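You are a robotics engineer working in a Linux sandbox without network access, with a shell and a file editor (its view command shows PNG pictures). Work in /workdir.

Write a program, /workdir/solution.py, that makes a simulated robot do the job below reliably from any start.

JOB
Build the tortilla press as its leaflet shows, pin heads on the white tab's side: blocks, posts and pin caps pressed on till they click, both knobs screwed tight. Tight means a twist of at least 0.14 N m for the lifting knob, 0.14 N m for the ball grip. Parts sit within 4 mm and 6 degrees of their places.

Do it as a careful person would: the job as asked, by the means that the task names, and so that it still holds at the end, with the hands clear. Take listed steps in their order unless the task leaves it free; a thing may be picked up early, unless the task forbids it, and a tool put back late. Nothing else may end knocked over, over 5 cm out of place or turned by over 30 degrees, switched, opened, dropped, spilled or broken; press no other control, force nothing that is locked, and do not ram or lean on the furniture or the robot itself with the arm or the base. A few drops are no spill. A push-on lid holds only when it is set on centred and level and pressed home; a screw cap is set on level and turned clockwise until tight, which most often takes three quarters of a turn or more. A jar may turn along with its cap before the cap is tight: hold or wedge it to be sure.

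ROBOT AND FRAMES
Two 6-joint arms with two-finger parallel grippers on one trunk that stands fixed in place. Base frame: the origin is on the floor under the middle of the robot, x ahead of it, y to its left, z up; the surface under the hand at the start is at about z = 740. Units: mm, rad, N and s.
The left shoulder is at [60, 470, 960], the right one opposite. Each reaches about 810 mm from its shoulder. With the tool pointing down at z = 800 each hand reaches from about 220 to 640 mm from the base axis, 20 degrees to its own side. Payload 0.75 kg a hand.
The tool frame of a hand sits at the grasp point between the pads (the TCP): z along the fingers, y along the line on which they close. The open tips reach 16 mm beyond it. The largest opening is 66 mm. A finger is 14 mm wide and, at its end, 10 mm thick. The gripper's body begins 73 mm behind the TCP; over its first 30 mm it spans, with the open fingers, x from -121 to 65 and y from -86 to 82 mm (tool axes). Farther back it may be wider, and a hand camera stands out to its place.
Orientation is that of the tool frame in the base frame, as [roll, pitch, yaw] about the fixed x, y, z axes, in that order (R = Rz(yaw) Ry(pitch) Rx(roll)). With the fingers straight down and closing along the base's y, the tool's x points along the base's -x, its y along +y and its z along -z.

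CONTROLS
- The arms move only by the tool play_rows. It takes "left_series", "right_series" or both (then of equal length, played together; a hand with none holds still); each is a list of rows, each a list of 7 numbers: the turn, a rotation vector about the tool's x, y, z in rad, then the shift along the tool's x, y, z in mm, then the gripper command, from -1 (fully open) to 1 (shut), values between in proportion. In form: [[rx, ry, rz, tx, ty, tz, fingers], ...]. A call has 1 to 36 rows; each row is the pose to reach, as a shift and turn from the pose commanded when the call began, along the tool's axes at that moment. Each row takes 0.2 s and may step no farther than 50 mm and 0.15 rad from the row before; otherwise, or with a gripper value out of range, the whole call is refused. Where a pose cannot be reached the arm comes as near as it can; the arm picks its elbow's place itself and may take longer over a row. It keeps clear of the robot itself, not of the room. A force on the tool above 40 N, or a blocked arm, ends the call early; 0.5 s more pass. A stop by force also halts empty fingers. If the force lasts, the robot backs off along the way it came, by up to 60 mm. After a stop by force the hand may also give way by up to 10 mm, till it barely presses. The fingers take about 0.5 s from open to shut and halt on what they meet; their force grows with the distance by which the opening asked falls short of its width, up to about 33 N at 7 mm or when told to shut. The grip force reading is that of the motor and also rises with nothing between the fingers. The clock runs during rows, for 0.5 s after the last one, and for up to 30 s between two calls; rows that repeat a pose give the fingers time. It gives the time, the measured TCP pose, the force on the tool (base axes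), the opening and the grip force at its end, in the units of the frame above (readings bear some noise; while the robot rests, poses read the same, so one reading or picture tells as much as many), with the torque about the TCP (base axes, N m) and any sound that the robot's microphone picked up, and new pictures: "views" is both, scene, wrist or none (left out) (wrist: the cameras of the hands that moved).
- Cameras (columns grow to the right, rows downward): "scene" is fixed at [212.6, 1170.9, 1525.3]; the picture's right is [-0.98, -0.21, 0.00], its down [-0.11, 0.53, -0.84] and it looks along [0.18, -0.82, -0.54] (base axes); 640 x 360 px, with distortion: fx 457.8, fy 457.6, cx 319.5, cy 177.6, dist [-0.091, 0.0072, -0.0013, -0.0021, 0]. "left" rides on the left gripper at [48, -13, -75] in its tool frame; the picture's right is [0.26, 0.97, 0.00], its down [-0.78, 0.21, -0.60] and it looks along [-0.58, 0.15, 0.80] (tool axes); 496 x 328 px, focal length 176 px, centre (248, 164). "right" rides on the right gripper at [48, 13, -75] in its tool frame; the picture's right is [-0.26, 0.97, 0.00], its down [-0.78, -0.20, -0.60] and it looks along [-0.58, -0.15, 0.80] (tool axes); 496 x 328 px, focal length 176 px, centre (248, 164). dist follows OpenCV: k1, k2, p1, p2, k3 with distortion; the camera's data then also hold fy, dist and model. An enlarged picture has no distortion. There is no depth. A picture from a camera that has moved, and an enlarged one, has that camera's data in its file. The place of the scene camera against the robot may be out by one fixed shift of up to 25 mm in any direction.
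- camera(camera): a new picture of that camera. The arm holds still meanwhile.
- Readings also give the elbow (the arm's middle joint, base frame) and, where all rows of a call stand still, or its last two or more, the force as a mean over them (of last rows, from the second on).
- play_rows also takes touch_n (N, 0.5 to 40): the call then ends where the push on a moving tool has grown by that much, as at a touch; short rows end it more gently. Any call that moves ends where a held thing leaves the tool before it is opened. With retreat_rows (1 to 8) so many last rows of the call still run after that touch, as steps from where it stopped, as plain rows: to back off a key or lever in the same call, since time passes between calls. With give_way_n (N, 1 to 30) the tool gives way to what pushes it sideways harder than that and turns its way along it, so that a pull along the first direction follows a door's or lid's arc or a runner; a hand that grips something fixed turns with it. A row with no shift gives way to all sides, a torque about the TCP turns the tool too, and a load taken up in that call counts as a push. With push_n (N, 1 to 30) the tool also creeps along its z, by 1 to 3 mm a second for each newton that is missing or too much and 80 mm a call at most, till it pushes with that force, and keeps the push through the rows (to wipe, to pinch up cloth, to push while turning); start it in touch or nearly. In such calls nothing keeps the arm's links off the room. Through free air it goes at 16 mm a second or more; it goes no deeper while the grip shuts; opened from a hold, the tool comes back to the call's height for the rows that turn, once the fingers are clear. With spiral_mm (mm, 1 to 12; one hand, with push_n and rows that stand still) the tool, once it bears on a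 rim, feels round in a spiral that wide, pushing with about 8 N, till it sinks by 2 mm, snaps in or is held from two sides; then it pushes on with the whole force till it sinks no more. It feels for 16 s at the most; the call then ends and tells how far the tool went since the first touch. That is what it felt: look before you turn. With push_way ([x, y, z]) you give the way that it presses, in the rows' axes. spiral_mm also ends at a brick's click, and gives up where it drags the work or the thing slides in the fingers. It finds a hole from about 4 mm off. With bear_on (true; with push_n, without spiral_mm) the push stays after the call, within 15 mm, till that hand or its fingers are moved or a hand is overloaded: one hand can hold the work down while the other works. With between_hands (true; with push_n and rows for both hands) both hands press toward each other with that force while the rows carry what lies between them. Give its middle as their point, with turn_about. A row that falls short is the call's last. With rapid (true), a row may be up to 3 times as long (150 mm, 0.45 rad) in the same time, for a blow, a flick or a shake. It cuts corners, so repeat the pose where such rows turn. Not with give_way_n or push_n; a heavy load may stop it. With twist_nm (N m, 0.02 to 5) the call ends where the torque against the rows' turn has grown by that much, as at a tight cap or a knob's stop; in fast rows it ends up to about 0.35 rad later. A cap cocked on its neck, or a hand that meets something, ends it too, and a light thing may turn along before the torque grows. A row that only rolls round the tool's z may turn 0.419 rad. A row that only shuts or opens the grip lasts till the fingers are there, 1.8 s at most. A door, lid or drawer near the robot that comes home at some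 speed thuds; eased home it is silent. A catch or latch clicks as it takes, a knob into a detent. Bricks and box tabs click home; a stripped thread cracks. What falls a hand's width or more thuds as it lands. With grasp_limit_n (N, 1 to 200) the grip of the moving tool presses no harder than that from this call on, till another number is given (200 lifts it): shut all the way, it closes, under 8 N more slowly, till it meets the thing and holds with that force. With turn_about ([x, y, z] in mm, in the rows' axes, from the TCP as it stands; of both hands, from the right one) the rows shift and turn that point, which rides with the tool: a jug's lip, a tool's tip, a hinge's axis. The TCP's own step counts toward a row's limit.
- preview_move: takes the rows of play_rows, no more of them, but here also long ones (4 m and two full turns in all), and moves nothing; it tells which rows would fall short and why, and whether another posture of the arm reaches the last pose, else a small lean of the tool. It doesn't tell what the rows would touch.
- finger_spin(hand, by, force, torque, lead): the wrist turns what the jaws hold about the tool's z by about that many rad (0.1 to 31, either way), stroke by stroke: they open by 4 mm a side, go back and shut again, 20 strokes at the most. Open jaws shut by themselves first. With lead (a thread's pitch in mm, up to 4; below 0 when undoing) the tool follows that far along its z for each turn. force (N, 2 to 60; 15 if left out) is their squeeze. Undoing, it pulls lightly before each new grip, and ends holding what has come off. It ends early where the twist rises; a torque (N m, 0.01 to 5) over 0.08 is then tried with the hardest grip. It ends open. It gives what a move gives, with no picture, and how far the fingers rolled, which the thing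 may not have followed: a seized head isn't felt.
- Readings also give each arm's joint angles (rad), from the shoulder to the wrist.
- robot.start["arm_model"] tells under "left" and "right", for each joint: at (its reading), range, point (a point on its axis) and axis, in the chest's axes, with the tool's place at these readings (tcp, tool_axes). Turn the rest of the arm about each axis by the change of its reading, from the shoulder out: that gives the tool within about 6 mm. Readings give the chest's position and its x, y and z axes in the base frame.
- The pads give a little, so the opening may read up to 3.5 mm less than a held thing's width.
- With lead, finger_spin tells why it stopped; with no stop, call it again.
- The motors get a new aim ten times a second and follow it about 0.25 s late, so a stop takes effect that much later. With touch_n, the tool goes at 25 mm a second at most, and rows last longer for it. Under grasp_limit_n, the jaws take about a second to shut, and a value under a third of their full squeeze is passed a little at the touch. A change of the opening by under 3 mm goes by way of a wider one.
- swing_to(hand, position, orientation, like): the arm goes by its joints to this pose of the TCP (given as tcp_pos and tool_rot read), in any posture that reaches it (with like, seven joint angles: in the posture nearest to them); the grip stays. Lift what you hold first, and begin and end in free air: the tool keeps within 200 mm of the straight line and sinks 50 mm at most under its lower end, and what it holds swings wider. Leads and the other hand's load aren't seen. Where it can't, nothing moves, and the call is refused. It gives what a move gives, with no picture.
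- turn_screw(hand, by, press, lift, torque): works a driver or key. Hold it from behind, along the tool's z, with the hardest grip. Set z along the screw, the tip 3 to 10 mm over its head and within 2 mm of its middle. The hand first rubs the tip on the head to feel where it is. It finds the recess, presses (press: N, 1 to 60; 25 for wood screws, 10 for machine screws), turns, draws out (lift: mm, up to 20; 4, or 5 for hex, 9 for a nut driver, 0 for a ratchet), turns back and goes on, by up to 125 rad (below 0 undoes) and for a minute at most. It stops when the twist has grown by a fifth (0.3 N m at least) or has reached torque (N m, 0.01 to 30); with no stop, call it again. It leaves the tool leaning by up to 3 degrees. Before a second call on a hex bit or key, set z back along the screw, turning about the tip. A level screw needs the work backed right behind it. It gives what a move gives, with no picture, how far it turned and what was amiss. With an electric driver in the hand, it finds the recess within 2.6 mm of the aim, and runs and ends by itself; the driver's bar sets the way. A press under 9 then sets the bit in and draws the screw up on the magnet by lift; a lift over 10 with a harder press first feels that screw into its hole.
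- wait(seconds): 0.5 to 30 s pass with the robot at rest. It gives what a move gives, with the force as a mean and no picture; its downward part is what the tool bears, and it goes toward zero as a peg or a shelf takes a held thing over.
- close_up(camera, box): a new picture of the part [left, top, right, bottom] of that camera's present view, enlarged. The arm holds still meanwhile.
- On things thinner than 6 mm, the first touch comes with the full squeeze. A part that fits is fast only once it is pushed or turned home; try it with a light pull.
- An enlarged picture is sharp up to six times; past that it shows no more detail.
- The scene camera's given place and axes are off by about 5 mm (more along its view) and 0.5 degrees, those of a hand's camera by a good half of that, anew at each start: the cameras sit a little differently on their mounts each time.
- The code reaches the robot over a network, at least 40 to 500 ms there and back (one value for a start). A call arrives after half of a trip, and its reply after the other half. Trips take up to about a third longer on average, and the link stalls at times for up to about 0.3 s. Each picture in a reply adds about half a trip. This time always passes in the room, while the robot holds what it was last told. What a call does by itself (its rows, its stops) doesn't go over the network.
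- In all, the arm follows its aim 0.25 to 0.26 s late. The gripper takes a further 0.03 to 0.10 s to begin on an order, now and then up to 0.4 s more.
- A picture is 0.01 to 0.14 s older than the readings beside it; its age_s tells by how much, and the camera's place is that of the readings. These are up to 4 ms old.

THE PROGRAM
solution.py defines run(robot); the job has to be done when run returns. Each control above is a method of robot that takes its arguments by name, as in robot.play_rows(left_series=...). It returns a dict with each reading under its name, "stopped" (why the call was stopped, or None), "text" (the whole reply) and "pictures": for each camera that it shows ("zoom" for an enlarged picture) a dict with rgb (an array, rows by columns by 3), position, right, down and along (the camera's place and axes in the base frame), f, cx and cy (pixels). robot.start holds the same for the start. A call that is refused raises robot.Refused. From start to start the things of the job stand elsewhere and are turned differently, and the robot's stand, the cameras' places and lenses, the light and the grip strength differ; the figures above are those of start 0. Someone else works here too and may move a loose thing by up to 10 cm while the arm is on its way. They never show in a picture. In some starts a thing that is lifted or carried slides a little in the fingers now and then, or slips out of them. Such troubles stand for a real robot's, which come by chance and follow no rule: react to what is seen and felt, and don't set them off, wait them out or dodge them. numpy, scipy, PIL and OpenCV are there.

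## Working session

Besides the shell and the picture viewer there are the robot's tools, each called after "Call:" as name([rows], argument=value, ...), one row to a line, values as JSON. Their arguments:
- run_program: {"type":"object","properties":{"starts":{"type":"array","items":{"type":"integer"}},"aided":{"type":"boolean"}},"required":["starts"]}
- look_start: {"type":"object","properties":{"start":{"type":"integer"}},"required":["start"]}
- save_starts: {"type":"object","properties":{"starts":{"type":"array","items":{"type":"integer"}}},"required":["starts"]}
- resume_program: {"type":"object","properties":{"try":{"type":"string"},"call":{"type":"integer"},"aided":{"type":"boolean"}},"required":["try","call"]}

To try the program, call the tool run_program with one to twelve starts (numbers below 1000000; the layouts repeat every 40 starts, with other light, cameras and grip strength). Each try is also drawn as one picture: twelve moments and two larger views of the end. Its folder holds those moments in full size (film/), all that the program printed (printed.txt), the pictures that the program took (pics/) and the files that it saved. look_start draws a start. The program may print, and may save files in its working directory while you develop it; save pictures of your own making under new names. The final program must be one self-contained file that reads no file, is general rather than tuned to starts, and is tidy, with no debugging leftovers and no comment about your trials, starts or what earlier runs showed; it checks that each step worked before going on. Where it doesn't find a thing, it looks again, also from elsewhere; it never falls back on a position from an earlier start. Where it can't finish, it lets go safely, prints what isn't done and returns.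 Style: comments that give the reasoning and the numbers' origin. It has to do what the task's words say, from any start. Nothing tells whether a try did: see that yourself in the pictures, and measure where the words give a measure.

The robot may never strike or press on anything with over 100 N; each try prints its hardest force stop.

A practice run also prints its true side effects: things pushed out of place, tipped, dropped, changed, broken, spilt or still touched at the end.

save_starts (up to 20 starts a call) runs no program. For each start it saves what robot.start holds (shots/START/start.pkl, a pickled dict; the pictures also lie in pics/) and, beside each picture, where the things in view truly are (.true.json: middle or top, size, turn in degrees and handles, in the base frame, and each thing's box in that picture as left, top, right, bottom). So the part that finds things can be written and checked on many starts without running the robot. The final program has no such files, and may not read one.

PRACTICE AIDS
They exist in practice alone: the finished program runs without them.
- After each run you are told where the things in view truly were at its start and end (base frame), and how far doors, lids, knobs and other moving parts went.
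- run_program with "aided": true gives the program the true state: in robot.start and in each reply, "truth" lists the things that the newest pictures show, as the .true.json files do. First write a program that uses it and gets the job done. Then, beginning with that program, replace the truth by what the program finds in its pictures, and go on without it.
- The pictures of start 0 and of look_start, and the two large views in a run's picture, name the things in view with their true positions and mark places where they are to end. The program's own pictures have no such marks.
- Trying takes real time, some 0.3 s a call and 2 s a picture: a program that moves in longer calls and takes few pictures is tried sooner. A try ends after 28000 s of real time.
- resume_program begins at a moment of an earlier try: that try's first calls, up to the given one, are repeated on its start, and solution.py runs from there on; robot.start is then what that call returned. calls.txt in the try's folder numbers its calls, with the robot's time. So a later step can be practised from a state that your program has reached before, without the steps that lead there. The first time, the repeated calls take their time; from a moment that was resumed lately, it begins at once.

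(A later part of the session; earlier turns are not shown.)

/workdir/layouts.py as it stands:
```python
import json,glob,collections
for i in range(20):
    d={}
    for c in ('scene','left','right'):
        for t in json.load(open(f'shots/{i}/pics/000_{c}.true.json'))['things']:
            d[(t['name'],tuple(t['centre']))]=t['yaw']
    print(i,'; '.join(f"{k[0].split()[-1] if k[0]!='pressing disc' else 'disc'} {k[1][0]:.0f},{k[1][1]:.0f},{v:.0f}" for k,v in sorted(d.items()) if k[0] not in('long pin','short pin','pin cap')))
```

```bash
cd /workdir && cat src/e_arm.py src/f_world.py
```

```text
# ----------------------------------------------------------------------------------------------
# The arms
# ----------------------------------------------------------------------------------------------
# Lengths from the robot's arm model: shoulder to elbow, elbow to wrist, wrist to TCP.
UPPER_ARM, FOREARM, WRIST = np.array([59.55, 0.0, 300.0]), 300.0, 199.8
JOINTS = [0, 1, 3, 4, 5, 6]          # the readings' third angle is always 0
# Measured in free motion: how far each joint gives way (rad for each N m), and how far it trails
# its command for friction (rad).
GIVE = np.array([14, 8, 7, 17, 17, 65]) / 1000
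FRICTION = np.array([4.0, 11.0, 8.5, 4.0, 4.0, 4.0]) / 1000
OPEN = 66.0


def about_y(angle):
    c, s = np.cos(angle), np.sin(angle)
    return np.array([[c, 0, s], [0, 1, 0], [-s, 0, c]])


def about_z(angle):
    c, s = np.cos(angle), np.sin(angle)
    return np.array([[c, -s, 0], [s, c, 0], [0, 0, 1]])


class Posture:
    def __init__(self, arm, q):
        waist = about_z(-arm.sign * q[0])
        self.upper = waist @ about_y(q[1])
        self.fore = waist @ about_y(q[1] + q[2])
        rolled = self.fore @ about_z(-arm.sign * q[3])
        R = rolled @ about_y(q[4]) @ about_z(-arm.sign * q[5])
        self.elbow = arm.shoulder + self.upper @ UPPER_ARM
        self.wrist = self.elbow + FOREARM * self.fore[:, 2]
        self.tool = frame(R, self.wrist + WRIST * R[:, 2])
        self.axes = np.array([-arm.sign * Z, waist[:, 1], waist[:, 1], -arm.sign * self.fore[:, 2],
                              rolled[:, 1], -arm.sign * R[:, 2]])
        self.pivots = np.array([arm.shoulder] * 2 + [self.elbow] + [self.wrist] * 3)

    def rates(self, point):
        """The shift of a point on the hand, and the hand's turn, for a turn of each joint."""
        return np.vstack([np.cross(self.axes, point - self.pivots).T, self.axes.T])

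    def torques(self, point, force, torque=(0, 0, 0)):
        return self.rates(point).T @ np.r_[np.asarray(force) / 1000, torque]

    def sag(self):
        """How far each command must lie from its joint to bear the arm's weight (fitted to the
        readings in many postures)."""
        links = np.array([self.upper[:, 2], self.fore[:, 2], self.tool[:3, 2]])
        weights = [[0, 0, 0], [12.85, 10, 3.2], [0, 8.3, 2.4], [0, 0, 10], [0, 0, 6], [0, 0, 0]]
        return np.sum(self.axes @ np.cross(links, Z).T * weights, 1) / 1000


class Arm:
    """Joint angles here are always those that the motors read; poses are the true ones, as far
    as the pictures have told the difference."""

    def __init__(self, link, belief, side, start):
        self.link, self.side, self.sign = link, side, 1 if side == "left" else -1
        self.shoulder = np.round(start["chest position"]) + (60, 470 * self.sign, 0)
        self.q, self.load, self.opening = None, None, OPEN
        self.zero = Offset(belief, np.zeros(6), np.diag(np.array([1, 1, 1, 2.5, 2.5, 2.5]) * DEG) ** 2)
        self.flex = Offset(belief, [0, -0.5, -0.5, 0, 0, 0], np.diag([0, 0.3, 0.3, 0.5, 0.5, 0]) ** 2)
        self.drift = Offset(belief, np.zeros(6), spread_of(0.8, 0.25))
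        self.read(start)
        self.lens = Picture(start["pictures"][side])
        self.tint = table_tint(self.lens.rgb)
        self.read_mount = inv(Posture(self, self.q).tool) @ self.lens.read
        self.mount = Offset(belief, self.read_mount, spread_of(2.5, 0.3))
        self.command, self.ways, self.trims = self.felt_command, np.ones(6, int), np.zeros((2, 6))

    # Where the arm is
    def angles(self, tool):
        """The joint angles that give a pose (or each of an array of them), with the elbow up and the
        wrist bent down. Out of reach, the elbow's angle says so by being straight."""
        x, y, z = np.moveaxis(tool[..., :3, 3] - WRIST * tool[..., :3, 2] - self.shoulder, -1, 0)
        upper, out = np.linalg.norm(UPPER_ARM), np.hypot(x, y)
        bend = np.arccos(np.clip((out ** 2 + z ** 2 - upper ** 2 - FOREARM ** 2) / (2 * upper * FOREARM), -1, 1))
        lean = np.arctan2(out, z) - np.arctan2(FOREARM * np.sin(bend), upper + FOREARM * np.cos(bend))
        crank, heading = np.arctan2(UPPER_ARM[0], UPPER_ARM[2]), np.arctan2(y, x)
        c, s, cos, sin = np.cos(heading), np.sin(heading), np.cos(lean + bend), np.sin(lean + bend)
        fore = np.stack([c * cos, s * cos, -sin, -s, c, 0 * c, c * sin, s * sin, cos], -1)
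        R = fore.reshape(x.shape + (3, 3)) @ tool[..., :3, :3]
        return np.stack([-self.sign * heading, lean - crank, bend + crank,
                         -self.sign * np.arctan2(R[..., 1, 2], R[..., 0, 2]), np.arccos(np.clip(R[..., 2, 2], -1, 1)),
                         -self.sign * np.arctan2(R[..., 2, 1], -R[..., 2, 0])], -1)

    def true_posture(self, q):
        return Posture(self, q + self.zero.value + self.flex.value * Posture(self, q).sag())

    def pose_at(self, q):
        return nudged(self.true_posture(q).tool, self.drift.value)

    def solve(self, tool):
        q = self.angles(tool @ inv(nudged(np.eye(4), self.drift.value))) - self.zero.value
        return q - self.flex.value * Posture(self, q).sag()

    def effort(self, tool):
        """How awkward a pose is: 0 is easy, infinite is out of reach. Near a straight elbow or wrist
        the joints must go far for a small step of the hand, and friction spoils the aim."""
        _, _, elbow, twist, bend, roll = np.moveaxis(self.angles(tool) - self.zero.value, -1, 0)
        room = np.stack([elbow - 0.42, 1.9 - abs(twist), bend - 0.2, 2.1 - bend, 2.95 - abs(roll)], -1)
        cost = np.clip(1 - room / [0.55, 1.0, 0.4, 0.2, 0.3], 0, 1) ** 2 @ [3, 1, 1, 1, 1]
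        return np.where((room.min(-1) > 0) & (tool[..., 0, 3] > 190), cost, np.inf)[()]

    @property
    def pose(self):
        return self.pose_at(self.q)

    @property
    def eye(self):
        return self.pose @ self.mount.value

    def known(self):
        posture = self.true_posture(self.q)
        rates = np.kron(np.eye(2), posture.tool[:3, :3].T) @ posture.rates(posture.tool[:3, 3])
        return self.pose, rates @ self.zero.rates + rates * posture.sag() @ self.flex.rates + self.drift.rates

    def known_eye(self):
        return self.mount.upon(*self.known())

    def read(self, reply):
        def value(name):
            return reply[f"{self.side}_{name}"]

        roll, pitch, yaw = value("tool_rot")
        tool = frame(rot(yaw * Z) @ rot(pitch * Y) @ rot(roll * X), value("tcp_pos"))
        self.arrive(self.angles(tool))
        self.gap = value("finger_gap")
        self.force = np.array(reply.get(f"{self.side}_mean force", value("wrist_force")), float)
        # The forces are reckoned from the motors, so they tell how far off the command lies.
        posture = Posture(self, self.q)
        self.strain = GIVE * posture.torques(posture.wrist, self.force, value("torque"))
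        self.felt_command = Posture(self, self.q + posture.sag() - self.strain).tool

    def arrive(self, q):
        """The error that the joints' zeros and flex don't explain changes over about 150 mm."""
        if self.q is not None:
            way = difference(Posture(self, self.q).tool, Posture(self, q).tool)
            keep = np.exp(-(np.linalg.norm(way[:3]) + 150 * np.linalg.norm(way[3:])) / 150)
            self.drift.value *= keep
            self.drift.loosen((1 - keep ** 2) * spread_of(0.8, 0.25), keep)
        self.q = q

    # Moving
    def lead(self, q, force=(0, 0, 0)):
        """The joints' commands that bring them to these angles, with a force at the TCP. Each is
        led by its friction in the way that it is going, and by what has been learnt about that way."""
        posture = Posture(self, q)
        weight = WEIGHTS.get(self.load.kind, 0) if self.load else 0
        return (q + posture.sag() + (2 * self.ways - 1) * FRICTION + self.trims[self.ways, range(6)]
                + GIVE * posture.torques(posture.tool[:3, 3], force + weight * Z))

    def commands(self, path):
        poses, before = [], self.q
        for q in path:
            self.ways, before = np.where(np.abs(q - before) > 0.0004, q > before, self.ways), q
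            poses.append(Posture(self, self.lead(q)).tool)
        return poses

    def rows(self, poses):
        """The poses, with more put in wherever a step is over 48 mm or 0.145 rad."""
        steps, before = [], self.command
        for pose in poses:
            way = difference(before, pose)
            count = int(max(np.linalg.norm(way[:3]) / 48, np.linalg.norm(way[3:]) / 0.145)) + 1
            steps += [between(before, pose, (k + 1) / count) for k in range(count)]
            before = pose
        return steps

    def play(self, poses, **options):
        """Goes through commanded poses; tells whether it came to the last."""
        while poses:
            poses = self.rows(poses)
            now, poses = poses[:36], poses[36:]
            ways = [own_difference(self.command, pose) for pose in now]
            series = [[*map(float, way[3:]), *map(float, way[:3]), float(1 - 2 * self.opening / OPEN)] for way in ways]
            stopped = self.link.call("play_rows", **{f"{self.side}_series": series}, **options)["stopped"]
            # The robot doesn't tell where a stop or a push has left the command.
            lost = stopped or "push_n" in options
            self.command = self.felt_command if lost else now[-1]
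            if stopped:
                return False
        return True

    def follow(self, path, **options):
        return self.play(self.commands(path), **options)

    def line(self, goal, speed=150.0, ease=True, start=None):
        """Joint angles for a straight way to a pose, slow at its end; speed in mm a second."""
        start = self.pose if start is None else start
        way = difference(start, goal)
        length = max(np.linalg.norm(way[:3]), 200 * np.linalg.norm(way[3:]), 1e-6)
        left, step = [0.0], 1.5 if ease else speed / 5
        while left[-1] + step < length:
            left.append(left[-1] + step)
            step = min(2 * step, speed / 5)
        return [self.solve(between(goal, start, rest / length)) for rest in left[::-1]]

    def miss(self, goal, point):
        """How far a point of the hand (in its own axes) is from where the goal has it, and the turn."""
        return difference(self.pose @ shift(*point), goal @ shift(*point))

    def close_in(self, goal, way, within, point=(0, 0, 0), tries=8):
        """Brings a point of the hand within so many mm of a goal, from which it will go on along a way.
        The joints stick and slip by 2 to 4 mrad, so small corrections fail. But a slow run-up
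        from the same side ends in much the same place each time, and that can be trimmed."""
        q = self.solve(goal)
        back = self.solve(moved(goal, -3 * way)) - q
        self.ways = np.where(np.abs(back) > 0.0005, back < 0, self.ways)
        back -= (2 * self.ways - 1) * (2 * FRICTION + 0.006)
        for count in range(tries):
            aim = self.lead(q)
            if not self.play([Posture(self, aim + share * back).tool for share in (0.6, 1, 0.7, 0.4, 0.2, 0.1, 0, 0)]):
                return False
            self.learn(q, 0.5 if count else 0.8)
            miss = self.miss(goal, point)
            along = miss[:3] @ way
            if max(np.linalg.norm(miss[:3] - along * way), abs(along) / 2.5, 40 * np.linalg.norm(miss[3:])) < within:
                break
        return True

    def learn(self, q, share):
        """The joints should have come to these angles. Most of the miss holds for either way."""
        step = share * np.clip(q - self.q, -0.02, 0.02)
        self.trims += 0.75 * step
        self.trims[self.ways, range(6)] += 0.25 * step

    def glide(self, goal, speed=60.0, **options):
        """Straight on to a pose. Joints that have hardly any way to go are left as they stick."""
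        path = self.line(goal, speed)
        way = path[-1] - self.solve(frame(goal[:3, :3], self.pose[:3, 3]))
        way = np.where(np.abs(path[-1] - self.q) > 0.02, path[-1] - self.q, way)
        self.ways = np.where(np.abs(way) > 0.008, way > 0, self.ways)
        return self.play([Posture(self, self.lead(q)).tool for q in path + path[-1:]], **options)

    def push(self, goal, force, rows=5, **options):
        """Leans on what holds the hand at a goal. The commands are worked out joint by joint, so
        that the force has no part that would shove the work sideways."""
        aim, start = self.lead(self.solve(goal), force), self.angles(self.command)
        path = np.linspace(start, aim, rows + 1)[[*range(1, rows + 1), rows, rows]]
        return self.play([Posture(self, q).tool for q in path], **options)

    def set_fingers(self, opening, rows=2, **options):
        self.opening = float(np.clip(opening, 0, OPEN))
        self.play([self.command] * rows, **options)

    # Looking
    def shoot(self, points=None, margin=0.0, finest=0.2):
        """A picture of these points of the room with a margin round them, or of the whole view.
        It is not enlarged beyond finest mm to a pixel."""
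        size = np.array([self.lens.width, self.lens.height], float)
        middle, share = size / 2, 1.0
        if points is not None:
            seen = apply(inv(self.eye), points)
            pixels, depth = self.lens.project(seen), np.maximum(seen[:, 2:], 30)
            room = 1.2 * margin * self.lens.f / depth
            low, high = np.clip((pixels - room).min(0), 0, size), np.clip((pixels + room).max(0), 0, size)
            share = np.clip(max(*(high - low) / size, finest * self.lens.f / np.median(depth)), 1 / 6, 1)
            middle = np.clip((low + high) / 2, share * size / 2, size - share * size / 2)
        corners = np.r_[middle - share * size / 2, middle + share * size / 2].clip(0, np.r_[size, size])
        reply = self.link.call("close_up", camera=self.side, box=[float(v) for v in corners])
        picture = Picture(reply["pictures"]["zoom"], self.tint)
        self.arrive(self.angles(picture.read @ inv(self.read_mount)))
        return picture


class Link:
    """Calls the robot and hands the readings to both arms."""

    def __init__(self, robot):
        self.robot, self.arms, self.reply, self.heard = robot, [], robot.start, []

    def call(self, control, **arguments):
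        self.reply = getattr(self.robot, control)(**arguments)
        self.heard += [line for line in self.reply["text"].splitlines() if line.startswith("heard")]
        if "clock" in self.reply:
            for arm in self.arms:
                arm.read(self.reply)
        return self.reply

    def clicked(self):
        """Whether a part has snapped home since the list of sounds was emptied, and not popped off again."""
        sounds = " ".join(self.heard)
        return sounds.rfind("snap") > sounds.rfind("pop")
# ----------------------------------------------------------------------------------------------
# The room: what is in the way, and what the cameras see of it
# ----------------------------------------------------------------------------------------------
FOREARM_SHAPE = Shape([box((-35, 35), (-35, 35), (-30, FOREARM))], margin=5)


def nearest(shape, pose, others, enough):
    """The clearance between a shape and others, or enough."""
    points = apply(pose, shape.skin)
    low, high = points.min(0), points.max(0)
    for other, other_pose in others:
        middle = apply(other_pose, other.middle)
        if enough > 0 and np.linalg.norm(middle - middle.clip(low, high)) < other.reach + enough:
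            enough = other.distance(apply(inv(other_pose), points), enough)
            enough = shape.distance(apply(inv(pose) @ other_pose, other.skin), enough)
    return min(enough, low[2] - TABLE)


class World:
    def __init__(self, robot):
        self.link, self.belief, self.things = Link(robot), Belief(), []
        self.arms = self.link.arms = [Arm(self.link, self.belief, side, robot.start) for side in ("left", "right")]

    def other(self, arm):
        return self.arms[arm is self.arms[0]]

    def all(self, kind):
        return [thing for thing in self.things if thing.kind == kind]

    def add(self, kind, pose, spread):
        self.things.append(Thing(self.belief, kind, pose, spread))
        return self.things[-1]

    # Moving about
    def obstacles(self, arm=None, skip=()):
        found = [(thing.shape, thing.pose) for thing in self.things if thing not in skip and not (arm and thing is arm.load)]
        if arm:
            other = self.other(arm)
            posture = other.true_posture(other.q)
            found += [(hand(round(other.gap)), other.pose), (FOREARM_SHAPE, frame(posture.fore, posture.elbow))]
        return found

    def clearance(self, arm, tools, enough, skip=()):
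        """How near the hand and its load come to anything in these poses, or enough."""
        obstacles = self.obstacles(arm, skip)
        for tool in tools:
            enough = nearest(hand(round(max(arm.gap, arm.opening))), tool, obstacles, enough)
            if arm.load:
                enough = nearest(arm.load.shape, tool @ arm.load.place.value, obstacles, enough)
        return enough

    def travel(self, arm, goal):
        """Up, across by the joints, and down; no higher than is needed to pass 20 mm clear of
        everything, so that a part that slips has no long fall."""
        def raised(pose, height):
            if height <= pose[2, 3]:
                return pose
            pose = moved(pose, (height - pose[2, 3]) * Z)
            for _ in range(12):
                if arm.angles(pose)[2] < 0.45:
                    pose = moved(pose, 8 * unit((arm.shoulder - pose[:3, 3]) * [1, 1, 0]))
            return pose

        start = arm.pose
        lowest = min(start[2, 3], goal[2, 3])
        for height in np.arange(lowest, max(lowest + 1, TABLE + 300), 20):
            first, last = raised(start, height), raised(goal, height)
            a, b = arm.solve(first), arm.solve(last)
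            coarse = [arm.pose_at(q) for q in np.linspace(a, b, 9)]
            steps = np.array([difference(*pair) for pair in zip(coarse, coarse[1:])]).reshape(8, 2, 3)
            count = int(8 * (np.linalg.norm(steps, axis=2) / [44, 0.135]).max()) + 1
            if self.clearance(arm, [arm.pose_at(q) for q in np.linspace(a, b, 2 * count + 1)], 20) >= 20:
                break
        path = [arm.q] + ([] if first is start else arm.line(first, 200, ease=False))
        path += list(np.linspace(a, b, count + 1)[1:])
        path += [] if last is goal else arm.line(goal, 200, ease=False, start=last)
        # Shorter steps at the end, so that the arm doesn't swing past the goal.
        return arm.follow(path[1:-1] + [path[-2] + share * (path[-1] - path[-2]) for share in (0.6, 0.9, 1.0)])

    def park(self, arm):
        self.travel(arm, frame(DOWN, (330, 440 * arm.sign, TABLE + 270)))

    # Seeing
    def blockers(self, arm, thing):
        back = inv(arm.eye)
        others = self.obstacles(arm, [thing])
        if arm.load not in (None, thing):
            others.append((arm.load.shape, arm.load.pose))
        return [(fingers(round(arm.gap)), inv(arm.mount.value))] + [(shape, back @ pose) for shape, pose in others]

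    def expect(self, arm, thing):
        """Where a thing should be in the camera's frame, the rates, and how sure that is."""
        guess, rates = relative(arm.known_eye(), thing.known())
        return guess, rates, self.belief.spread(rates) + spread_of(0.05, 0.02)

    def frame_up(self, arm, thing, near=None):
        """A picture of what can be seen of a thing, or of that much of it near a point."""
        guess, _, spread = self.expect(arm, thing)
        outline = Outline(arm.lens, thing.shape, guess, self.blockers(arm, thing), spacing=2)
        points = apply(thing.pose, outline.points if len(outline.points) > 3 else thing.shape.corners)
        if near is not None:
            distance = np.linalg.norm(points - near, axis=1)
            points = points[distance < max(80, np.percentile(distance, 50))]
        return arm.shoot(points, 4 + 2.5 * np.sqrt(np.trace(spread[:3, :3]) / 2))

    def fit(self, arm, thing, pictures, least=0.6):
        """Finds a thing near where it is expected, and learns from it."""
        guess, rates, spread = self.expect(arm, thing)
        fit = Fit(pictures, thing.shape, guess, spread, self.blockers(arm, thing))
        found = fit.support >= least and fit.surprise < 5.5
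        if found:
            self.belief.settle(rates, spread, own_difference(guess, fit.pose), fit.spread)
        return found

    def see(self, arm, thing, near=None):
        least = 0.3 if thing.kind in PIN_LENGTH else 0.45 if thing is arm.load else 0.55
        return self.fit(arm, thing, [self.frame_up(arm, thing, near)], least)

    def find_fingers(self, arm):
        """The fingertips in the picture tell how the camera sits on the hand."""
        shape = fingers(round(arm.gap))
        picture = arm.shoot(apply(arm.pose, [(0, side * (arm.gap / 2 + 8), 8) for side in (1, -1)]), 12)
        guess, rates = relative(arm.known_eye(), arm.known())
        spread = self.belief.spread(rates) + spread_of(0.3, 0.1)
        fit = Fit([picture], shape, guess, spread)
        if fit.support > 0.6:
            self.belief.settle(rates, spread, own_difference(guess, fit.pose), fit.spread)
        return fit.support > 0.6

    def viewpoints(self, arm, target, distance, leans=(0, 25), aims=(8, 24)):
        """Poses of the hand that show a point in the open part of its picture, with their effort.
        lean is the tool's angle from upright, aim the angle between the line of sight and the tool."""
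        views = []
        for yaw, lean, aim in itertools.product(range(0, 360, 30), leans, aims):
            R = rot(yaw * DEG * Z) @ DOWN @ rot(-lean * DEG * Y)
            sight = unit([-np.sin(aim * DEG), -0.1 * np.sign(arm.mount.value[1, 3]), np.cos(aim * DEG)])
            tool = frame(R, target - R @ (arm.mount.value[:3, 3] + distance * sight))
            if np.isfinite(arm.effort(tool)):
                views.append((arm.effort(tool), tool))
        return sorted(views, key=lambda view: view[0])
```

```bash
cd /workdir && cat src/g_plan.py src/h_skills.py
```

```text
# ----------------------------------------------------------------------------------------------
# Ways to hold the parts, and the choice among them
# ----------------------------------------------------------------------------------------------
PINCH = 10.0     # the pads take a part about this far along the fingers from the TCP
ROUND = ("knob", "ball", "cap", *PIN_LENGTH)


class Grip:
    """The tool's pose in a part's frame. The fingers close along one of the part's axes. They come
    down along another, leaning by some degrees, till their lowest corner is level with a point."""

    def __init__(self, point, closing, up, lean, width, room=12.0, cost=0.0):
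        R = np.array([np.cross(closing, -up), closing, -up]).T @ rot(-lean * DEG * Y)
        corner = (16 - PINCH) * np.cos(lean * DEG) + 7 * abs(np.sin(lean * DEG))
        self.pose = frame(R, point + corner * up - PINCH * R[:, 2])
        self.width, self.opening, self.cost = width, min(width + room, OPEN), cost


def grips_of(kind):
    ways = {"block": [(8 * Z, Y, Z, 16), (8 * Z, X, Z, 40)],
            "post": [(32 * Z, Y, Z, 16), (48 * Z, Y, Z, 16, 12, 0.2), (32 * Z, X, Z, 40)],
            "disc": [((0, -89, 6.5), Y, Z, 15), ((0, -89, 5), X, Z, 22, 12, 1.0)],
            "plate": [((-4, 0, 23), Y, Z, 30)],
            "lever": [((30, 0, 4), Y, Z, 20), ((-10, 0, 4), Y, Z, 20, 12, 0.5), ((-50, 0, 4), Y, Z, 20, 12, 2.0)],
            "long pin": [((0, 6, -8), X, -Y, 17, 8)],
            "short pin": [((0, 6, -8), X, -Y, 17, 8)],
            "cap": [((0, 3, 9), X, -Y, 16, 8)],
            "knob": [(6 * Z, Y, Z, 24.5)],
            "ball": [(16 * Z, Y, Z, 30)]}[kind]
    sides = (1,) if kind in ("block", "post", "knob", "ball") else (1, -1)
    return [Grip(point, side * closing, up, lean, *more) for point, closing, up, *more in ways for side in sides
            for lean in (0, 12, 24, 34, 42, -12, -24, -34)]


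GRIPS = {kind: grips_of(kind) for kind in SHAPES if kind not in ("base", "rest")}


def likenesses(kind, pose):
    """The poses in which a part looks the same. One that lies has the first with its x level."""
    if kind in ROUND and abs(pose[2, 2]) < 0.9:
        pose = pose @ turn(np.arctan2(pose[2, 0], -pose[2, 1]) * Z)
    count = 24 if kind in ROUND else 2 if kind in ("block", "post") else 1
    return pose @ np.array([turn(2 * np.pi * k / count * Z) for k in range(count)])


def on_table(kind):
    """How a part is best laid on the table."""
    if kind in PIN_LENGTH:
        return shift(z=TABLE + 8.5) @ turn(-4.5 / PIN_LENGTH[kind] * X) @ ACROSS
    return shift(z=TABLE + 8) @ ACROSS if kind == "cap" else shift(z=TABLE)


def awkward(arm, tools):
    """A leaning tool sees and presses less well, and a slanting grip rolls the part as it shuts."""
    cost = arm.effort(tools) + 2 * (1 + tools[..., 2, 2]) + 6 * tools[..., 2, 1] ** 2
    return np.where(tools[..., 2, 2] < -0.6, cost, np.inf)


class Hold:
    """One hand on a part that stands in some pose."""

    def __init__(self, cost=np.inf, arm=None, grip=None, pose=None):
        self.cost, self.arm, self.grip, self.pose = cost, arm, grip, pose


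class Planner:
    def __init__(self, world):
        self.world = world

    def hold(self, arm, part, grip, poses, opening):
        """Of some poses of a part, the one in which an arm holds it best by a grip."""
        obstacles = self.world.obstacles(skip=[part])
        costs, best = awkward(arm, poses @ grip.pose), Hold()
        for k in np.argsort(costs):
            if costs[k] >= best.cost:
                break
            tools = [moved(poses[k] @ grip.pose, lift * Z) for lift in (0, 25)]
            room = min(nearest(hand(round(opening)), tool, obstacles, 5) for tool in tools)
            cost = costs[k] + (5 - room) / 8 + grip.cost / 2
            if room > 0.8 and cost < best.cost:
                best = Hold(cost, arm, grip, poses[k])
        return best

    def holds(self, part, poses, arms, letting_go=False):
        return [self.hold(arm, part, grip, poses, grip.width + 6 if letting_go else grip.opening)
                for arm in arms for grip in GRIPS[part.kind]]

    def plan(self, part, goals, arms):
        """How to take a part up and how to put it down. Where no hand does well at both its place
        and the goal, it is put down on the way, where the other hand or another grip gets it."""
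        takes = self.holds(part, likenesses(part.kind, part.pose), self.world.arms)
        puts = self.holds(part, goals, arms, letting_go=True)
        pairs = [(take.cost + 2 * put.cost, take, put) for take in takes for put in puts
                 if take.grip is put.grip and take.arm is put.arm]
        cost, take, put = min(pairs, key=lambda pair: pair[0], default=(np.inf, None, None))
        takes, puts = (sorted([hold for hold in holds if hold.arm], key=lambda hold: hold.cost)[:8] for holds in (takes, puts))
        if takes and puts and cost > takes[0].cost + 2 * puts[0].cost + RELAY:
            relay = self.relay(part, takes, puts)
            if relay[0] + RELAY < cost:
                return *relay[1:], False
        if np.isinf(cost):
            raise Trouble(f"no hand can take the {part.kind} to its place")
        return take, put, True

    def free_spots(self, part):
        """Poses on the table with 12 mm of room all round the part."""
        obstacles = self.world.obstacles(skip=[part])
        lying = on_table(part.kind)
        lying = moved(lying, -apply(lying, part.shape.middle) * [1, 1, 0])
        edge = part.shape.reach + 15
        turns = [turn(yaw * DEG * Z) @ lying for yaw in range(0, 1 if part.kind in ("knob", "ball") else 360, 20)]
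        spots = []
        for x, y in itertools.product(np.arange(EDGES[0] + edge, 620, 22), np.arange(EDGES[1] + edge, 480, 22)):
            point = np.array([[x, y, TABLE + 4]])
            if all(shape.distance(apply(inv(pose), point), 200) > min(edge, 35) + 8 for shape, pose in obstacles):
                spots += [shift(x, y) @ pose for pose in turns]
        return np.array(spots)

    def relay(self, part, takes, puts):
        spots = self.free_spots(part)
        alike = inv(spots[0]) @ likenesses(part.kind, spots[0])
        there, on = ([weight * hold.cost + awkward(hold.arm, spots[:, None] @ (alike @ hold.grip.pose)).min(1) for hold in holds]
                     for weight, holds in ((1, takes), (2, puts)))
        costs, best = np.min(there, 0) + np.min(on, 0), (np.inf, None, None)
        obstacles = self.world.obstacles(skip=[part])
        for k in np.argsort(costs)[:200]:
            if costs[k] >= best[0] - 0.2:
                break
            if nearest(part.shape, moved(spots[k], 12 * Z), obstacles, 10) < 10:
                continue
            take, put = takes[np.argmin(np.array(there)[:, k])], puts[np.argmin(np.array(on)[:, k])]
            down, up = (self.hold(hold.arm, part, hold.grip, spots[k] @ alike, hold.grip.opening) for hold in (take, put))
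            cost = take.cost + down.cost + up.cost + 2 * put.cost
            if cost < best[0]:
                best = (cost, take, down)
        return best


RELAY = 1.5      # what a stop on the way costs, in the measure of Arm.effort
EDGES = (250.0, -255.0)


class Trouble(Exception):
    pass
# ----------------------------------------------------------------------------------------------
# Handling the parts
# ----------------------------------------------------------------------------------------------
class Hands:
    def __init__(self, world):
        self.world, self.planner = world, Planner(world)

    def go(self, arm, goal):
        world, other = self.world, self.world.other(arm)
        if np.linalg.norm(other.pose[:2, 3] - (330, 440 * other.sign)) > 30:
            world.park(other)
        if not world.travel(arm, goal):
            raise Trouble("the arm was stopped on its way")

    def pick(self, part, take):
        world, arm, grip = self.world, take.arm, take.grip
        hold = inv(part.pose) @ take.pose @ grip.pose
        arm.opening = grip.opening
        self.go(arm, moved(part.pose @ hold, 55 * Z))
        if not world.see(arm, part):
            raise Trouble(f"the {part.kind} is not where it was")
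        clear = max(apply(part.pose, part.shape.corners)[:, 2].max() - apply(part.pose @ hold, 16 * Z)[2] + 3, 12)
        arm.close_in(moved(part.pose @ hold, clear * Z), -Z, 3.0)
        world.see(arm, part)
        arm.close_in(moved(part.pose @ hold, clear * Z), -Z, 1.2)
        arm.glide(part.pose @ hold)
        arm.set_fingers(0)
        if not -4.5 < arm.gap - grip.width < 2:
            raise Trouble(f"the fingers missed the {part.kind}")
        part.ride_on(arm)
        arm.load, arm.hold = part, hold
        # The pads centre the part and square it to their faces.
        at_pads = hold @ shift(z=PINCH)
        part.place.loosen(carried(spread_of([0.7, 3, 0.5], [5, 2, 8]), inv(at_pads)))
        pose, rates = part.place.value @ at_pads, carry(at_pads) @ part.place.rates
        world.belief.observe(rates[[1, 3, 5]], own_difference(pose, shift(z=PINCH))[[1, 3, 5]], [0.3, 0.8 * DEG, 0.8 * DEG])
        arm.glide(moved(arm.pose, 30 * Z))
        self.see_load(arm)
        return inv(take.pose @ grip.pose) @ part.pose

    def see_load(self, arm):
        part = arm.load
        for shifts, degrees in ((0.5, 1.5), (4, 10)):
            part.place.loosen(carried(spread_of([shifts, 0.1, shifts], [0.2, degrees, 0.2]), inv(arm.hold @ shift(z=PINCH))))
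            if self.world.see(arm, part):
                return
        raise Trouble(f"the {part.kind} can't be seen in the fingers")

    def let_go(self, arm, holder=None, room=6):
        part = arm.load
        part.ride_on(holder)
        arm.load = None
        arm.set_fingers(arm.gap + room + 2)
        return part

    def fetch(self, part, host, seat, arms=None):
        """Gets a part into a hand that can put it in a seat. Gives the hand, and the seat as the
        part is turned."""
        for _ in range(4):
            take, put, direct = self.planner.plan(part, likenesses(part.kind, host.pose @ seat), arms or self.world.arms)
            goal = put.pose @ inv(take.pose) @ part.pose
            seat_now = inv(host.pose) @ goal
            self.pick(part, take)
            if direct:
                return take.arm, seat_now
            self.set_down(take.arm, goal)
        raise Trouble(f"the {part.kind} didn't get to the right hand")

    def set_down(self, arm, goal):
        part = arm.load

        def tool(above):
            return moved(goal, above * Z) @ inv(part.place.value)

        self.go(arm, tool(25))
        self.see_load(arm)
        arm.close_in(tool(8), -Z, 3.0)
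        arm.glide(tool(-1), 25)
        self.let_go(arm, room=10)
        arm.glide(moved(arm.pose, 55 * Z))
        part.loosen([1.5, 1.5, 1], [1, 1, 3])
        self.world.see(arm, part)

    def line_up(self, fitting):
        """Carries the load to the mouth of its seat, looking at both on the way."""
        arm, world = fitting.arm, self.world
        self.go(arm, moved(fitting.tool(fitting.lead_in + 6), 25 * Z))
        if not world.see(arm, fitting.host):
            raise Trouble(f"the {fitting.host.kind} is not where it was")
        self.see_load(arm)
        arm.close_in(fitting.tool(fitting.lead_in + 5), fitting.way, 3.0)
        world.see(arm, fitting.host)
        self.see_load(arm)

    def enter(self, fitting, depth):
        """Tries the mouth, and then round about it, till the load goes some mm in."""
        arm = fitting.arm
        for aside in SEARCH:
            fitting.aside = np.array(aside)
            arm.close_in(fitting.tool(fitting.lead_in + 3), fitting.way, 0.8, fitting.nose, tries=4)
            arm.glide(fitting.tool(fitting.lead_in - depth), 20)
            if fitting.short() > fitting.lead_in - depth / 2:
                arm.glide(fitting.tool(fitting.lead_in - depth - 1), 20)
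            self.see_load(arm)
            if fitting.short() < fitting.lead_in - depth / 2:
                return
            arm.glide(fitting.tool(fitting.lead_in + 5))
        raise Trouble(f"the {arm.load.kind} doesn't go in")


SEARCH = [(0, 0), (0, 0), (0, 1.5), (0, -1.5), (1.5, 0), (-1.5, 0)]


class Fitting:
    """A held part on its way into a seat on a host. It meets the host lead_in mm before it is home,
    with its nose (a point of its own). inward is the way in, in the seat's axes."""

    def __init__(self, arm, host, seat, lead_in, nose=(0, 0, 0), inward=-Z):
        self.arm, self.part, self.host, self.seat = arm, arm.load, host, seat
        self.lead_in, self.own_nose, self.inward, self.aside = lead_in, np.array(nose, float), inward, np.zeros(2)

    @property
    def way(self):
        return (self.host.pose @ self.seat)[:3, :3] @ self.inward

    @property
    def nose(self):
        return apply(self.part.place.value, self.own_nose)

    def tool(self, short):
        return self.host.pose @ self.seat @ shift(*(np.r_[self.aside, 0] - short * self.inward)) @ inv(self.part.place.value)

    def miss(self):
        return apply(inv(self.host.pose @ self.seat) @ self.part.pose, self.own_nose) - self.own_nose

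    def short(self):
        return -self.miss() @ self.inward
```

```bash
cd /workdir && cat dev/harness.py solution.py dev/dry2.py tr.sh; python3 layouts.py
```

```text
"""Development harness: loads src/ as module prog, traces it, and keeps checkpoints."""
import sys,os,types,time,pickle,glob,functools,traceback
sys.path[:0]=['/workdir/dev','/workdir']
import numpy as np, cv2, load
cv2.setNumThreads(1)
np.set_printoptions(precision=2,suppress=True,linewidth=220)
P=types.ModuleType('prog'); sys.modules['prog']=P; load.load(P.__dict__)
S=types.SimpleNamespace(n=0,clock=0,log=None,truth={},now=[],world=None,depth=0,fits=[],t0=time.time())
def log(*a):
    if S.log is None: S.log=open('trace.txt','w',buffering=1)
    print(f'{S.n:4d} {S.clock:6.1f} '+' '*S.depth+' '.join(str(x) for x in a),file=S.log)
class Proxy:
    def __init__(s,robot): s.r=robot; s.start=robot.start; s.Refused=robot.Refused; s.take(robot.start)
    def take(s,r):
        S.clock=r.get('clock',S.clock)
        if r.get('truth'):
            S.now=r['truth']
            for t in r['truth']: S.truth[t['name'],tuple(t['centre'])]=t
    def __getattr__(s,name):
        f=getattr(s.r,name)
        def call(**k):
            S.n+=1; r=f(**k); s.take(r)
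            extra=[l for l in r['text'].split('\n') if l and not l.startswith(('left_','right_','clock','chest','truth','left joints allow','right joints allow'))] if 'clock' in r else []
            if extra or name not in('play_rows','close_up'): log('  >',name,{a:b for a,b in k.items() if 'series' not in a},' | '.join(extra)[:400])
            return r
        return call
def overlay(pic,shape,poses,blockers):
    im=pic.rgb.copy()
    for pose,col in zip(poses,[(255,0,255),(0,255,0)]):
        o=P.Outline(pic,shape,pose,blockers,spacing=4 if col[0]==0 else 9,most=1500)
        for (u,v) in o.pixels: cv2.circle(im,(int(u*16),int(v*16)),10,col,-1,cv2.LINE_AA,4)
    return im
def kind_of(shape): return next((k for k,v in P.SHAPES.items() if v is shape),'fingers')
def trace_fits():
    shoot=P.Arm.shoot
    def shoot2(self,*a,**k):
        p=shoot(self,*a,**k); p.n=S.n; p.tint=self.tint; p.side=self.side; return p
    P.Arm.shoot=shoot2
    fit=P.World.fit; init=P.Fit.__init__
    def init2(self,pictures,shape,guess,spread,blockers=(),**k):
        init(self,pictures,shape,guess,spread,blockers,**k); S.last=(self,pictures,shape,guess,spread,blockers)
    P.Fit.__init__=init2
    def report(found):
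        f,pics,shape,guess,spread,bl=S.last; kind=kind_of(shape); d=P.own_difference(guess,f.pose)
        log(f'fit {kind} {"ok" if found else "FAIL"} sup {f.support:.2f} sur {f.surprise:.1f} n {f.count} d {d[:3].round(1)} {(d[3:]/P.DEG).round(1)} sd {np.sqrt(np.diag(f.spread))[:3]} {(np.sqrt(np.diag(f.spread))[3:]/P.DEG).round(1)}')
        os.makedirs('ov',exist_ok=True)
        for p in pics: cv2.imwrite(f'ov/{p.n:04d}_{kind.replace(" ","")}.jpg',overlay(p,shape,[guess,f.pose],bl)[...,::-1])
        S.fits.append(dict(kind=kind,pics=[(p.n,p.tint,p.side) for p in pics],guess=guess,pose=f.pose,spread=spread,found=found,support=f.support,gap=[a.gap for a in S.world.arms if a.side==pics[0].side][0],bl=[(kind_of(s),T) for s,T in bl[:1]]+[(kind_of(s),T) for s,T in bl[1:] if kind_of(s)!='fingers']))
    for name in ('fit','find_fingers'):
        def wrap(f):
            def g(self,*a,**k):
                S.last=None; r=f(self,*a,**k)
                if S.last: report(r)
                return r
            return g
        setattr(P.World,name,wrap(getattr(P.World,name)))
def short(x):
    if isinstance(x,P.Arm): return x.side
    if isinstance(x,P.Thing): return f'{x.kind}{x.place.slot.start//6}'
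    if isinstance(x,np.ndarray) and x.shape==(4,4): return f'{x[:3,3].round(1)}z{x[:3,2].round(2)}'
    if isinstance(x,(float,np.floating)): return f'{x:.2f}'
    if isinstance(x,(list,tuple)): return '('+' '.join(short(v) for v in x[:4])+')'
    if isinstance(x,(int,str,bool,np.bool_,np.ndarray)) or x is None: return str(x)
    return type(x).__name__
def trace(cls,*names):
    for name in names:
        if not hasattr(cls,name): continue
        def wrap(f,name):
            def g(self,*a,**k):
                log(name,short(self) if isinstance(self,P.Arm) else '',*map(short,a),*[f'{x}={short(y)}' for x,y in k.items()]); S.depth+=1
                try: r=f(self,*a,**k)
                except Exception as e: log('!!',repr(e)[:200]); raise
                finally: S.depth-=1
                if r is not None and r is not True: log(' =',short(r))
                return r
            return g
        setattr(cls,name,wrap(getattr(cls,name),name))
def trace_close_in():
    f=P.Arm.close_in; m=P.Arm.miss
    def miss(self,*a):
        r=m(self,*a); S.misses.append(r); return r
    def g(self,goal,*a,**k):
        S.misses=[]; r=f(self,goal,*a,**k)
        log('close_in',self.side,short(goal),r,' '.join(f'{np.linalg.norm(np.cross(x[:3],a[0])):.1f}/{x[:3]@a[0]:.1f}/{np.linalg.norm(x[3:])/P.DEG:.1f}' for x in S.misses),S.misses[-1][:3].round(1) if S.misses else '','trim',(self.trims[self.ways,range(6)]*1000).round(0),'F',self.force); return r
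    S.misses=[]; P.Arm.miss=miss; P.Arm.close_in=g
NAMES={'press base':'base','hinge block':'block','lever post':'post','pressing disc':'disc','top plate':'plate','press lever':'lever','long pin':'long pin','short pin':'short pin','pin cap':'cap','lifting knob':'knob','ball grip':'ball','pin rest':'rest'}
def true_pose(t):
    kind=NAMES[t['name']]; s=P.SHAPES[kind]; R=P.rot(t['yaw']*P.DEG*P.Z); c=np.array(t['centre'],float)
    if t['tilt']>45: R=R@P.rot(np.pi/2*P.X)
    lo=np.min([p.low for p in s.pieces],0); hi=np.max([p.high for p in s.pieces],0)
    T=P.frame(R,c-R@((lo+hi)/2))
    if t['tilt']<3 and t['foot_top_z'][0]<742: T[2,3]=742 if kind=='base' else 740
    return kind,T
def cheat(w,start):
    """things from the saved truth of this start"""
    import json
    d={}
    for c in ('scene','left','right'):
        for t in json.load(open(f'/workdir/shots/{start}/pics/000_{c}.true.json'))['things']: d[t['name'],tuple(t['centre'])]=t
    d.update(S.truth)
    for t in d.values():
        if t['name'] in NAMES and (t['centre'][1]<500 or t['name'] in('top plate','pressing disc')):
            kind,T=true_pose(t); w.add(kind,T,P.carried(P.spread_of([2,2,.4],[.2,.2,2] if t['tilt']<45 else [.5,.5,2]),P.frame(T[:3,:3])))
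def start_no(): return int(os.getcwd().rsplit('start',1)[1].split('_')[0])
def finish():
    pickle.dump(S.fits,open('fits.pkl','wb')); print('calls',S.n,'clock',S.clock,'real',round(time.time()-S.t0),'cpu',round(time.process_time()))
def checkpoint(obj,name=''):
    w=S.world; r=w.link.robot; rep=w.link.reply; w.link.robot=None; w.link.reply=None
    pickle.dump(obj,open(f'ck_{S.n}.pkl','wb')); w.link.robot=r; w.link.reply=rep; log('== checkpoint',S.n,name)
def restore(robot,run,n):
    obj=pickle.load(open(f'/workdir/runs/{run}/ck_{n}.pkl','rb')); w=S.world=getattr(obj,'world',obj)
    w.link.robot=Proxy(robot); w.link.reply=robot.start; S.n=n; return obj
def snap(arm,name,points=None,margin=30):
    p=arm.shoot(points,margin); os.makedirs('ov',exist_ok=True); cv2.imwrite(f'ov/{S.n:04d}_{name}.jpg',p.rgb[...,::-1]); return p
def truth(*kinds):
    return [(NAMES[t['name']],t['centre'],t['yaw'],t['tilt'],t['foot_top_z'],{k:v for k,v in t.items() if k not in('name','centre','yaw','tilt','foot_top_z','size','box')}) for t in S.now if NAMES.get(t['name']) in kinds]
def state(arm):
    c=arm.angles(arm.command); f=arm.angles(arm.felt_command); r=arm.link.reply
    return f"F {arm.force.round(1)} inst {r[arm.side+'_wrist_force']} T {r[arm.side+'_torque']} cmd-q-sag {((c-arm.q-P.Posture(arm,arm.q).sag())*1000).round(0)} felt-cmd {((f-c)*1000).round(0)} gap {arm.gap}"
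def off(f):
    return f'miss {f.miss().round(1)} turn {(P.own_difference(f.host.pose@f.seat,f.part.pose)[3:]/P.DEG).round(1)}'
def trace_all():
    trace_fits(); trace_close_in(); trace(P.World,'travel'); trace(P.Hands,'pick','let_go','set_down','fetch','enter','line_up')
    g=P.Arm.glide
    def glide(self,goal,*a,**k):
        r=g(self,goal,*a,**k); f=getattr(S,'fitting',None)
        log('glide',self.side,short(goal),r,'left',P.difference(self.pose,goal)[:3].round(1),'F',self.force,off(f) if f and f.arm is self and f.part is self.load else ''); return r
    P.Arm.glide=glide
    i=P.Fitting.__init__
    def init(self,*a,**k): i(self,*a,**k); S.fitting=self
    P.Fitting.__init__=init
    sf=P.Arm.set_fingers
    def set_fingers(self,o,*a,**k): sf(self,o,*a,**k); log('fingers',self.side,round(o,1),'gap',self.gap)
    P.Arm.set_fingers=set_fingers
    pl=P.Planner.plan
    def plan(self,part,*a,**k):
        t=time.process_time(); r=pl(self,part,*a,**k); lean=lambda h:round(np.arccos(-(h.pose@h.grip.pose)[2,2])/P.DEG)
        log('plan',short(part),r[0].arm.side,'width',r[0].grip.width,f'{r[0].cost:.1f}/{lean(r[0])} > {r[1].cost:.1f}/{lean(r[1])}',short(r[1].pose),r[2],f'cpu {time.process_time()-t:.1f}'); return r
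    P.Planner.plan=plan
import sys; sys.path.insert(0,'/workdir/dev')
from harness import *
from prog import *
RESUME=None
def run(robot):
    trace_all()
    if RESUME: H=restore(robot,*RESUME); w=H.world
    else:
        w=S.world=World(Proxy(robot)); cheat(w,start_no()); H=Hands(w); H.done=0; base=w.all('base')[0]
        for a in w.arms: w.park(a)
        for a in w.arms[::-1]:
            H.go(a,w.viewpoints(a,np.array([400,100*a.sign,750]),260)[0][1]); w.find_fingers(a); w.see(a,base)
    L,R=w.arms; base=w.all('base')[0]
    def loose(kind): return min([t for t in w.all(kind) if t.holder is None],key=lambda t:np.linalg.norm(t.middle-base.middle))
    def leave(f,holder):
        H.let_go(f.arm,holder); f.arm.glide(moved(f.arm.pose,50*Z)); f.part.loosen(1,1.5); holder.loosen([1,1,.1],[.1,.1,.5]); w.see(f.arm,holder); w.see(f.arm,f.part); log('END',f.part.kind,off(f),truth(f.part.kind,'base')); snap(f.arm,'end')
    def upright(kind,seat):
        arm,seat=H.fetch(loose(kind),base,seat); f=Fitting(arm,base,seat,DOWEL); H.line_up(f); w.link.heard=[]; H.enter(f,6)
        for short in (0,-2,-4,-7):
            arm.glide(f.tool(short),20)
            if w.link.clicked(): break
        leave(f,base)
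    def lay(kind,seat,lead,depth,nose):
        arm,seat=H.fetch(loose(kind),base,seat); f=Fitting(arm,base,seat,lead,nose); H.line_up(f); checkpoint(H,'lined up'); snap(arm,'lined'); H.enter(f,depth)
        arm.glide(f.tool(-1),20); H.see_load(arm); log(off(f)); leave(f,base)
    steps=[(upright,'block',shift(-92,30,20)),(upright,'block',shift(-92,-30,20)),(upright,'post',shift(92,19,20)),(upright,'post',shift(92,-19,20)),
      (lay,'disc',shift(z=18),2,3,(0,0,0)),(lay,'plate',shift(.5,0,22),24,10,(-92,0,0))]
    try:
        for f,*a in steps[H.done:]:
            f(*a); H.done+=1; checkpoint(H,f'done {H.done}')
    except Exception: traceback.print_exc()
    finally: finish()
import sys; sys.path.insert(0,'/workdir/dev')
from harness import *
from prog import *
SEATS=[('block',shift(-92,30,20)),('block',shift(-92,-30,20)),('post',shift(92,19,20)),('post',shift(92,-19,20)),('disc',shift(z=18)),('plate',shift(.5,0,22)),('long pin',shift(-92,-38,32)@ACROSS),('knob',shift(.5,0,22)@shift(*PLATE_STUD)),('lever',shift(-10.5,0,60)),('short pin',shift(92,-27,70)@ACROSS),('cap',shift(-92,39,32)@ACROSS),('cap',shift(92,28,70)@ACROSS),('ball',shift(-112.5,0,80))]
def lean(h): return round(np.arccos(-(h.pose@h.grip.pose)[2,2])/DEG)
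if __name__=='__main__':
 for n in map(int,sys.argv[1:]):
    st=pickle.load(open(f'/workdir/shots/{n}/start.pkl','rb'))
    class R: start=st; Refused=Exception
    S.truth={}; w=World(R()); cheat(w,n); L,Rr=w.arms; H=Hands(w); base=w.all('base')[0]; out=[]; t=time.time()
    for kind,seat in SEATS:
        ps=[p for p in w.all(kind) if p.holder is None]
        if not ps: out.append(kind+' none'); continue
        part=ps[0]; txt=kind+':'
        try:
          for k in range(3):
            take,put,direct=H.planner.plan(part,likenesses(kind,base.pose@seat),w.arms)
            txt+=f' {take.arm.side[0]}{take.cost:.1f}/{lean(take)}>{put.cost:.1f}/{lean(put)}'+('' if direct else f'@{put.pose[0,3]:.0f},{put.pose[1,3]:.0f}')
            part.place.value=put.pose
            if direct: break
        except Trouble as e: txt+=' FAIL'
        part.place.value=base.pose@seat; part.ride_on(base); out.append(txt)
    print(n,f'{time.time()-t:.0f}s','; '.join(out))
#!/bin/bash
# compact trace: tr.sh run first last
awk -v a=${2:-0} -v b=${3:-99999} '$1>=a && $1<=b' runs/$1/trace.txt | sed -E 's/ sd \[.*//; s/ trim \[[^]]*\]//; s/ +/ /g; s/\[ /[/g; s/ \]/]/g; s/\. / /g; s/\.\]/]/g' | cut -c1-${W:-230}
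0 grip 429,-183,23; block 449,-32,87; block 651,-144,-23; post 306,-100,25; post 401,-62,-91; knob 358,-156,95; rest 529,-99,-90; base 390,134,-94; lever 555,131,-101; disc 525,363,-85; plate 347,360,88
1 grip 532,-211,-7; block 383,-176,-19; block 669,-144,-136; post 320,-92,16; post 411,-67,36; knob 387,-126,28; rest 525,-110,-90; base 401,105,-91; lever 541,111,-104; disc 520,375,-91; plate 347,388,-86; leaflet 776,173,-87
2 grip 436,-188,-103; block 283,18,103; block 404,-83,118; post 371,-185,-57; post 523,32,-58; knob 343,-65,166; rest 525,-110,-90; base 405,98,-91; lever 636,-66,90; disc 548,320,11; plate 356,393,-83
3 grip 380,-95,43; block 363,-193,71; block 419,-209,-41; post 295,-44,59; post 642,-175,6; knob 300,-112,-52; rest 537,-112,-82; base 406,100,-91; lever 547,164,-87; disc 599,410,-109; plate 360,367,-80
4 grip 361,-193,118; block 300,-56,-57; block 371,-109,-17; post 601,-198,90; post 619,-29,-113; knob 292,2,50; rest 492,-102,-96; base 428,129,93; lever 573,167,-89; disc 561,402,178; plate 363,374,-80
5 grip 372,-186,115; block 295,-54,-64; block 307,-125,-58; post 283,46,-73; post 608,9,29; knob 356,-51,37; rest 561,-129,-77; base 395,115,-90; lever 570,146,63; disc 547,371,-89; plate 366,378,-82
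6 grip 320,-209,-160; block 322,-62,84; block 409,-208,-168; post 564,73,-85; post 636,-173,65; knob 394,-107,31; rest 494,-111,-92; base 378,107,-90; lever 520,104,-89; disc 553,392,-89; plate 349,334,-84; leaflet 751,120,-88
7 grip 492,-212,75; block 289,-20,-88; block 348,-51,-12; post 396,-166,73; post 616,-126,54; knob 361,-113,84; rest 525,-110,-90; base 418,113,-92; lever 556,181,-90; disc 673,372,87; plate 410,391,-89
8 grip 649,-183,100; block 319,-148,45; block 427,-186,-180; post 434,-97,-90; post 482,51,-104; knob 380,-80,34; rest 551,-99,-84; base 357,122,90; lever 571,105,-96; disc 536,365,7; plate 355,385,-84; leaflet 781,82,-90
9 grip 393,-217,128; block 317,56,-76; block 326,-92,54; post 483,-215,-62; post 605,-45,-131; knob 391,-121,177; rest 502,-100,-99; base 427,119,-89; lever 596,101,-114; disc 551,355,-105; plate 344,384,-95
10 grip 370,-89,-63; block 370,-164,57; block 464,-66,-106; post 446,-138,160; post 456,-186,150; knob 336,-226,-90; rest 584,-131,-85; base 451,108,-92; lever 606,109,-105; disc 594,344,154; plate 405,352,-98
11 grip 383,-74,35; block 446,-66,0; block 548,62,45; post 480,-118,5; post 615,-204,49; knob 555,-206,120; rest 582,-95,-86; base 354,96,-94; lever 493,113,-95; disc 586,365,-91; plate 360,346,-76
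12 grip 662,-153,102; block 337,-212,-145; block 570,-84,95; post 273,-190,-82; post 343,-129,-99; knob 556,-236,-11; rest 440,-165,-83; base 352,48,-92; lever 494,92,-74; disc 499,290,-90; plate 328,335,-88; leaflet 719,113,-88
13 grip 537,-161,92; block 411,-91,113; block 550,106,84; post 312,-109,165; post 514,157,-171; knob 335,-166,28; rest 525,-60,-90; base 379,157,-101; lever 616,63,-94; disc 587,465,99; plate 365,422,-86
14 grip 589,-65,-16; block 413,-104,-174; block 498,157,-147; post 376,-4,-84; post 499,278,94; knob 290,-77,-76; rest 495,7,-88; base 353,224,-85; lever 560,212,-93; disc 549,440,-90; plate 374,466,-95; leaflet 754,178,-89
15 grip 579,-60,14; block 348,-42,-148; block 351,-87,-169; post 584,139,-145; post 585,79,166; knob 272,-64,154; rest 475,-60,-90; base 352,147,-85; lever 476,150,-91; disc 505,401,-81; plate 314,388,-81; leaflet 722,187,-89
16 grip 355,-73,141; block 303,4,49; block 428,21,16; post 286,303,-86; post 422,-64,-90; knob 291,-100,-74; rest 545,-18,-72; base 395,215,-90; lever 567,206,-69; disc 555,430,-83; plate 369,482,-96; leaflet 767,180,-89
17 grip 321,-204,152; block 338,-70,26; block 508,19,114; post 377,-151,171; post 406,-83,33; knob 542,-216,82; rest 527,-104,-105; base 372,122,-91; lever 577,121,-86; disc 590,350,-10; plate 359,391,-80; leaflet 765,26,-90
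18 grip 644,-74,-27; block 355,109,80; block 417,73,-34; post 428,-38,109; post 645,151,105; knob 347,-2,-109; rest 575,40,-90; base 421,276,-90; lever 582,285,-81; disc 655,534,179; plate 426,520,74
19 grip 319,-134,24; block 298,-57,97; block 625,-128,-59; post 419,-116,-157; post 565,-216,-88; knob 305,69,75; rest 525,-110,-90; base 435,104,-95; lever 582,130,-90; disc 568,406,2; plate 383,374,-93
```

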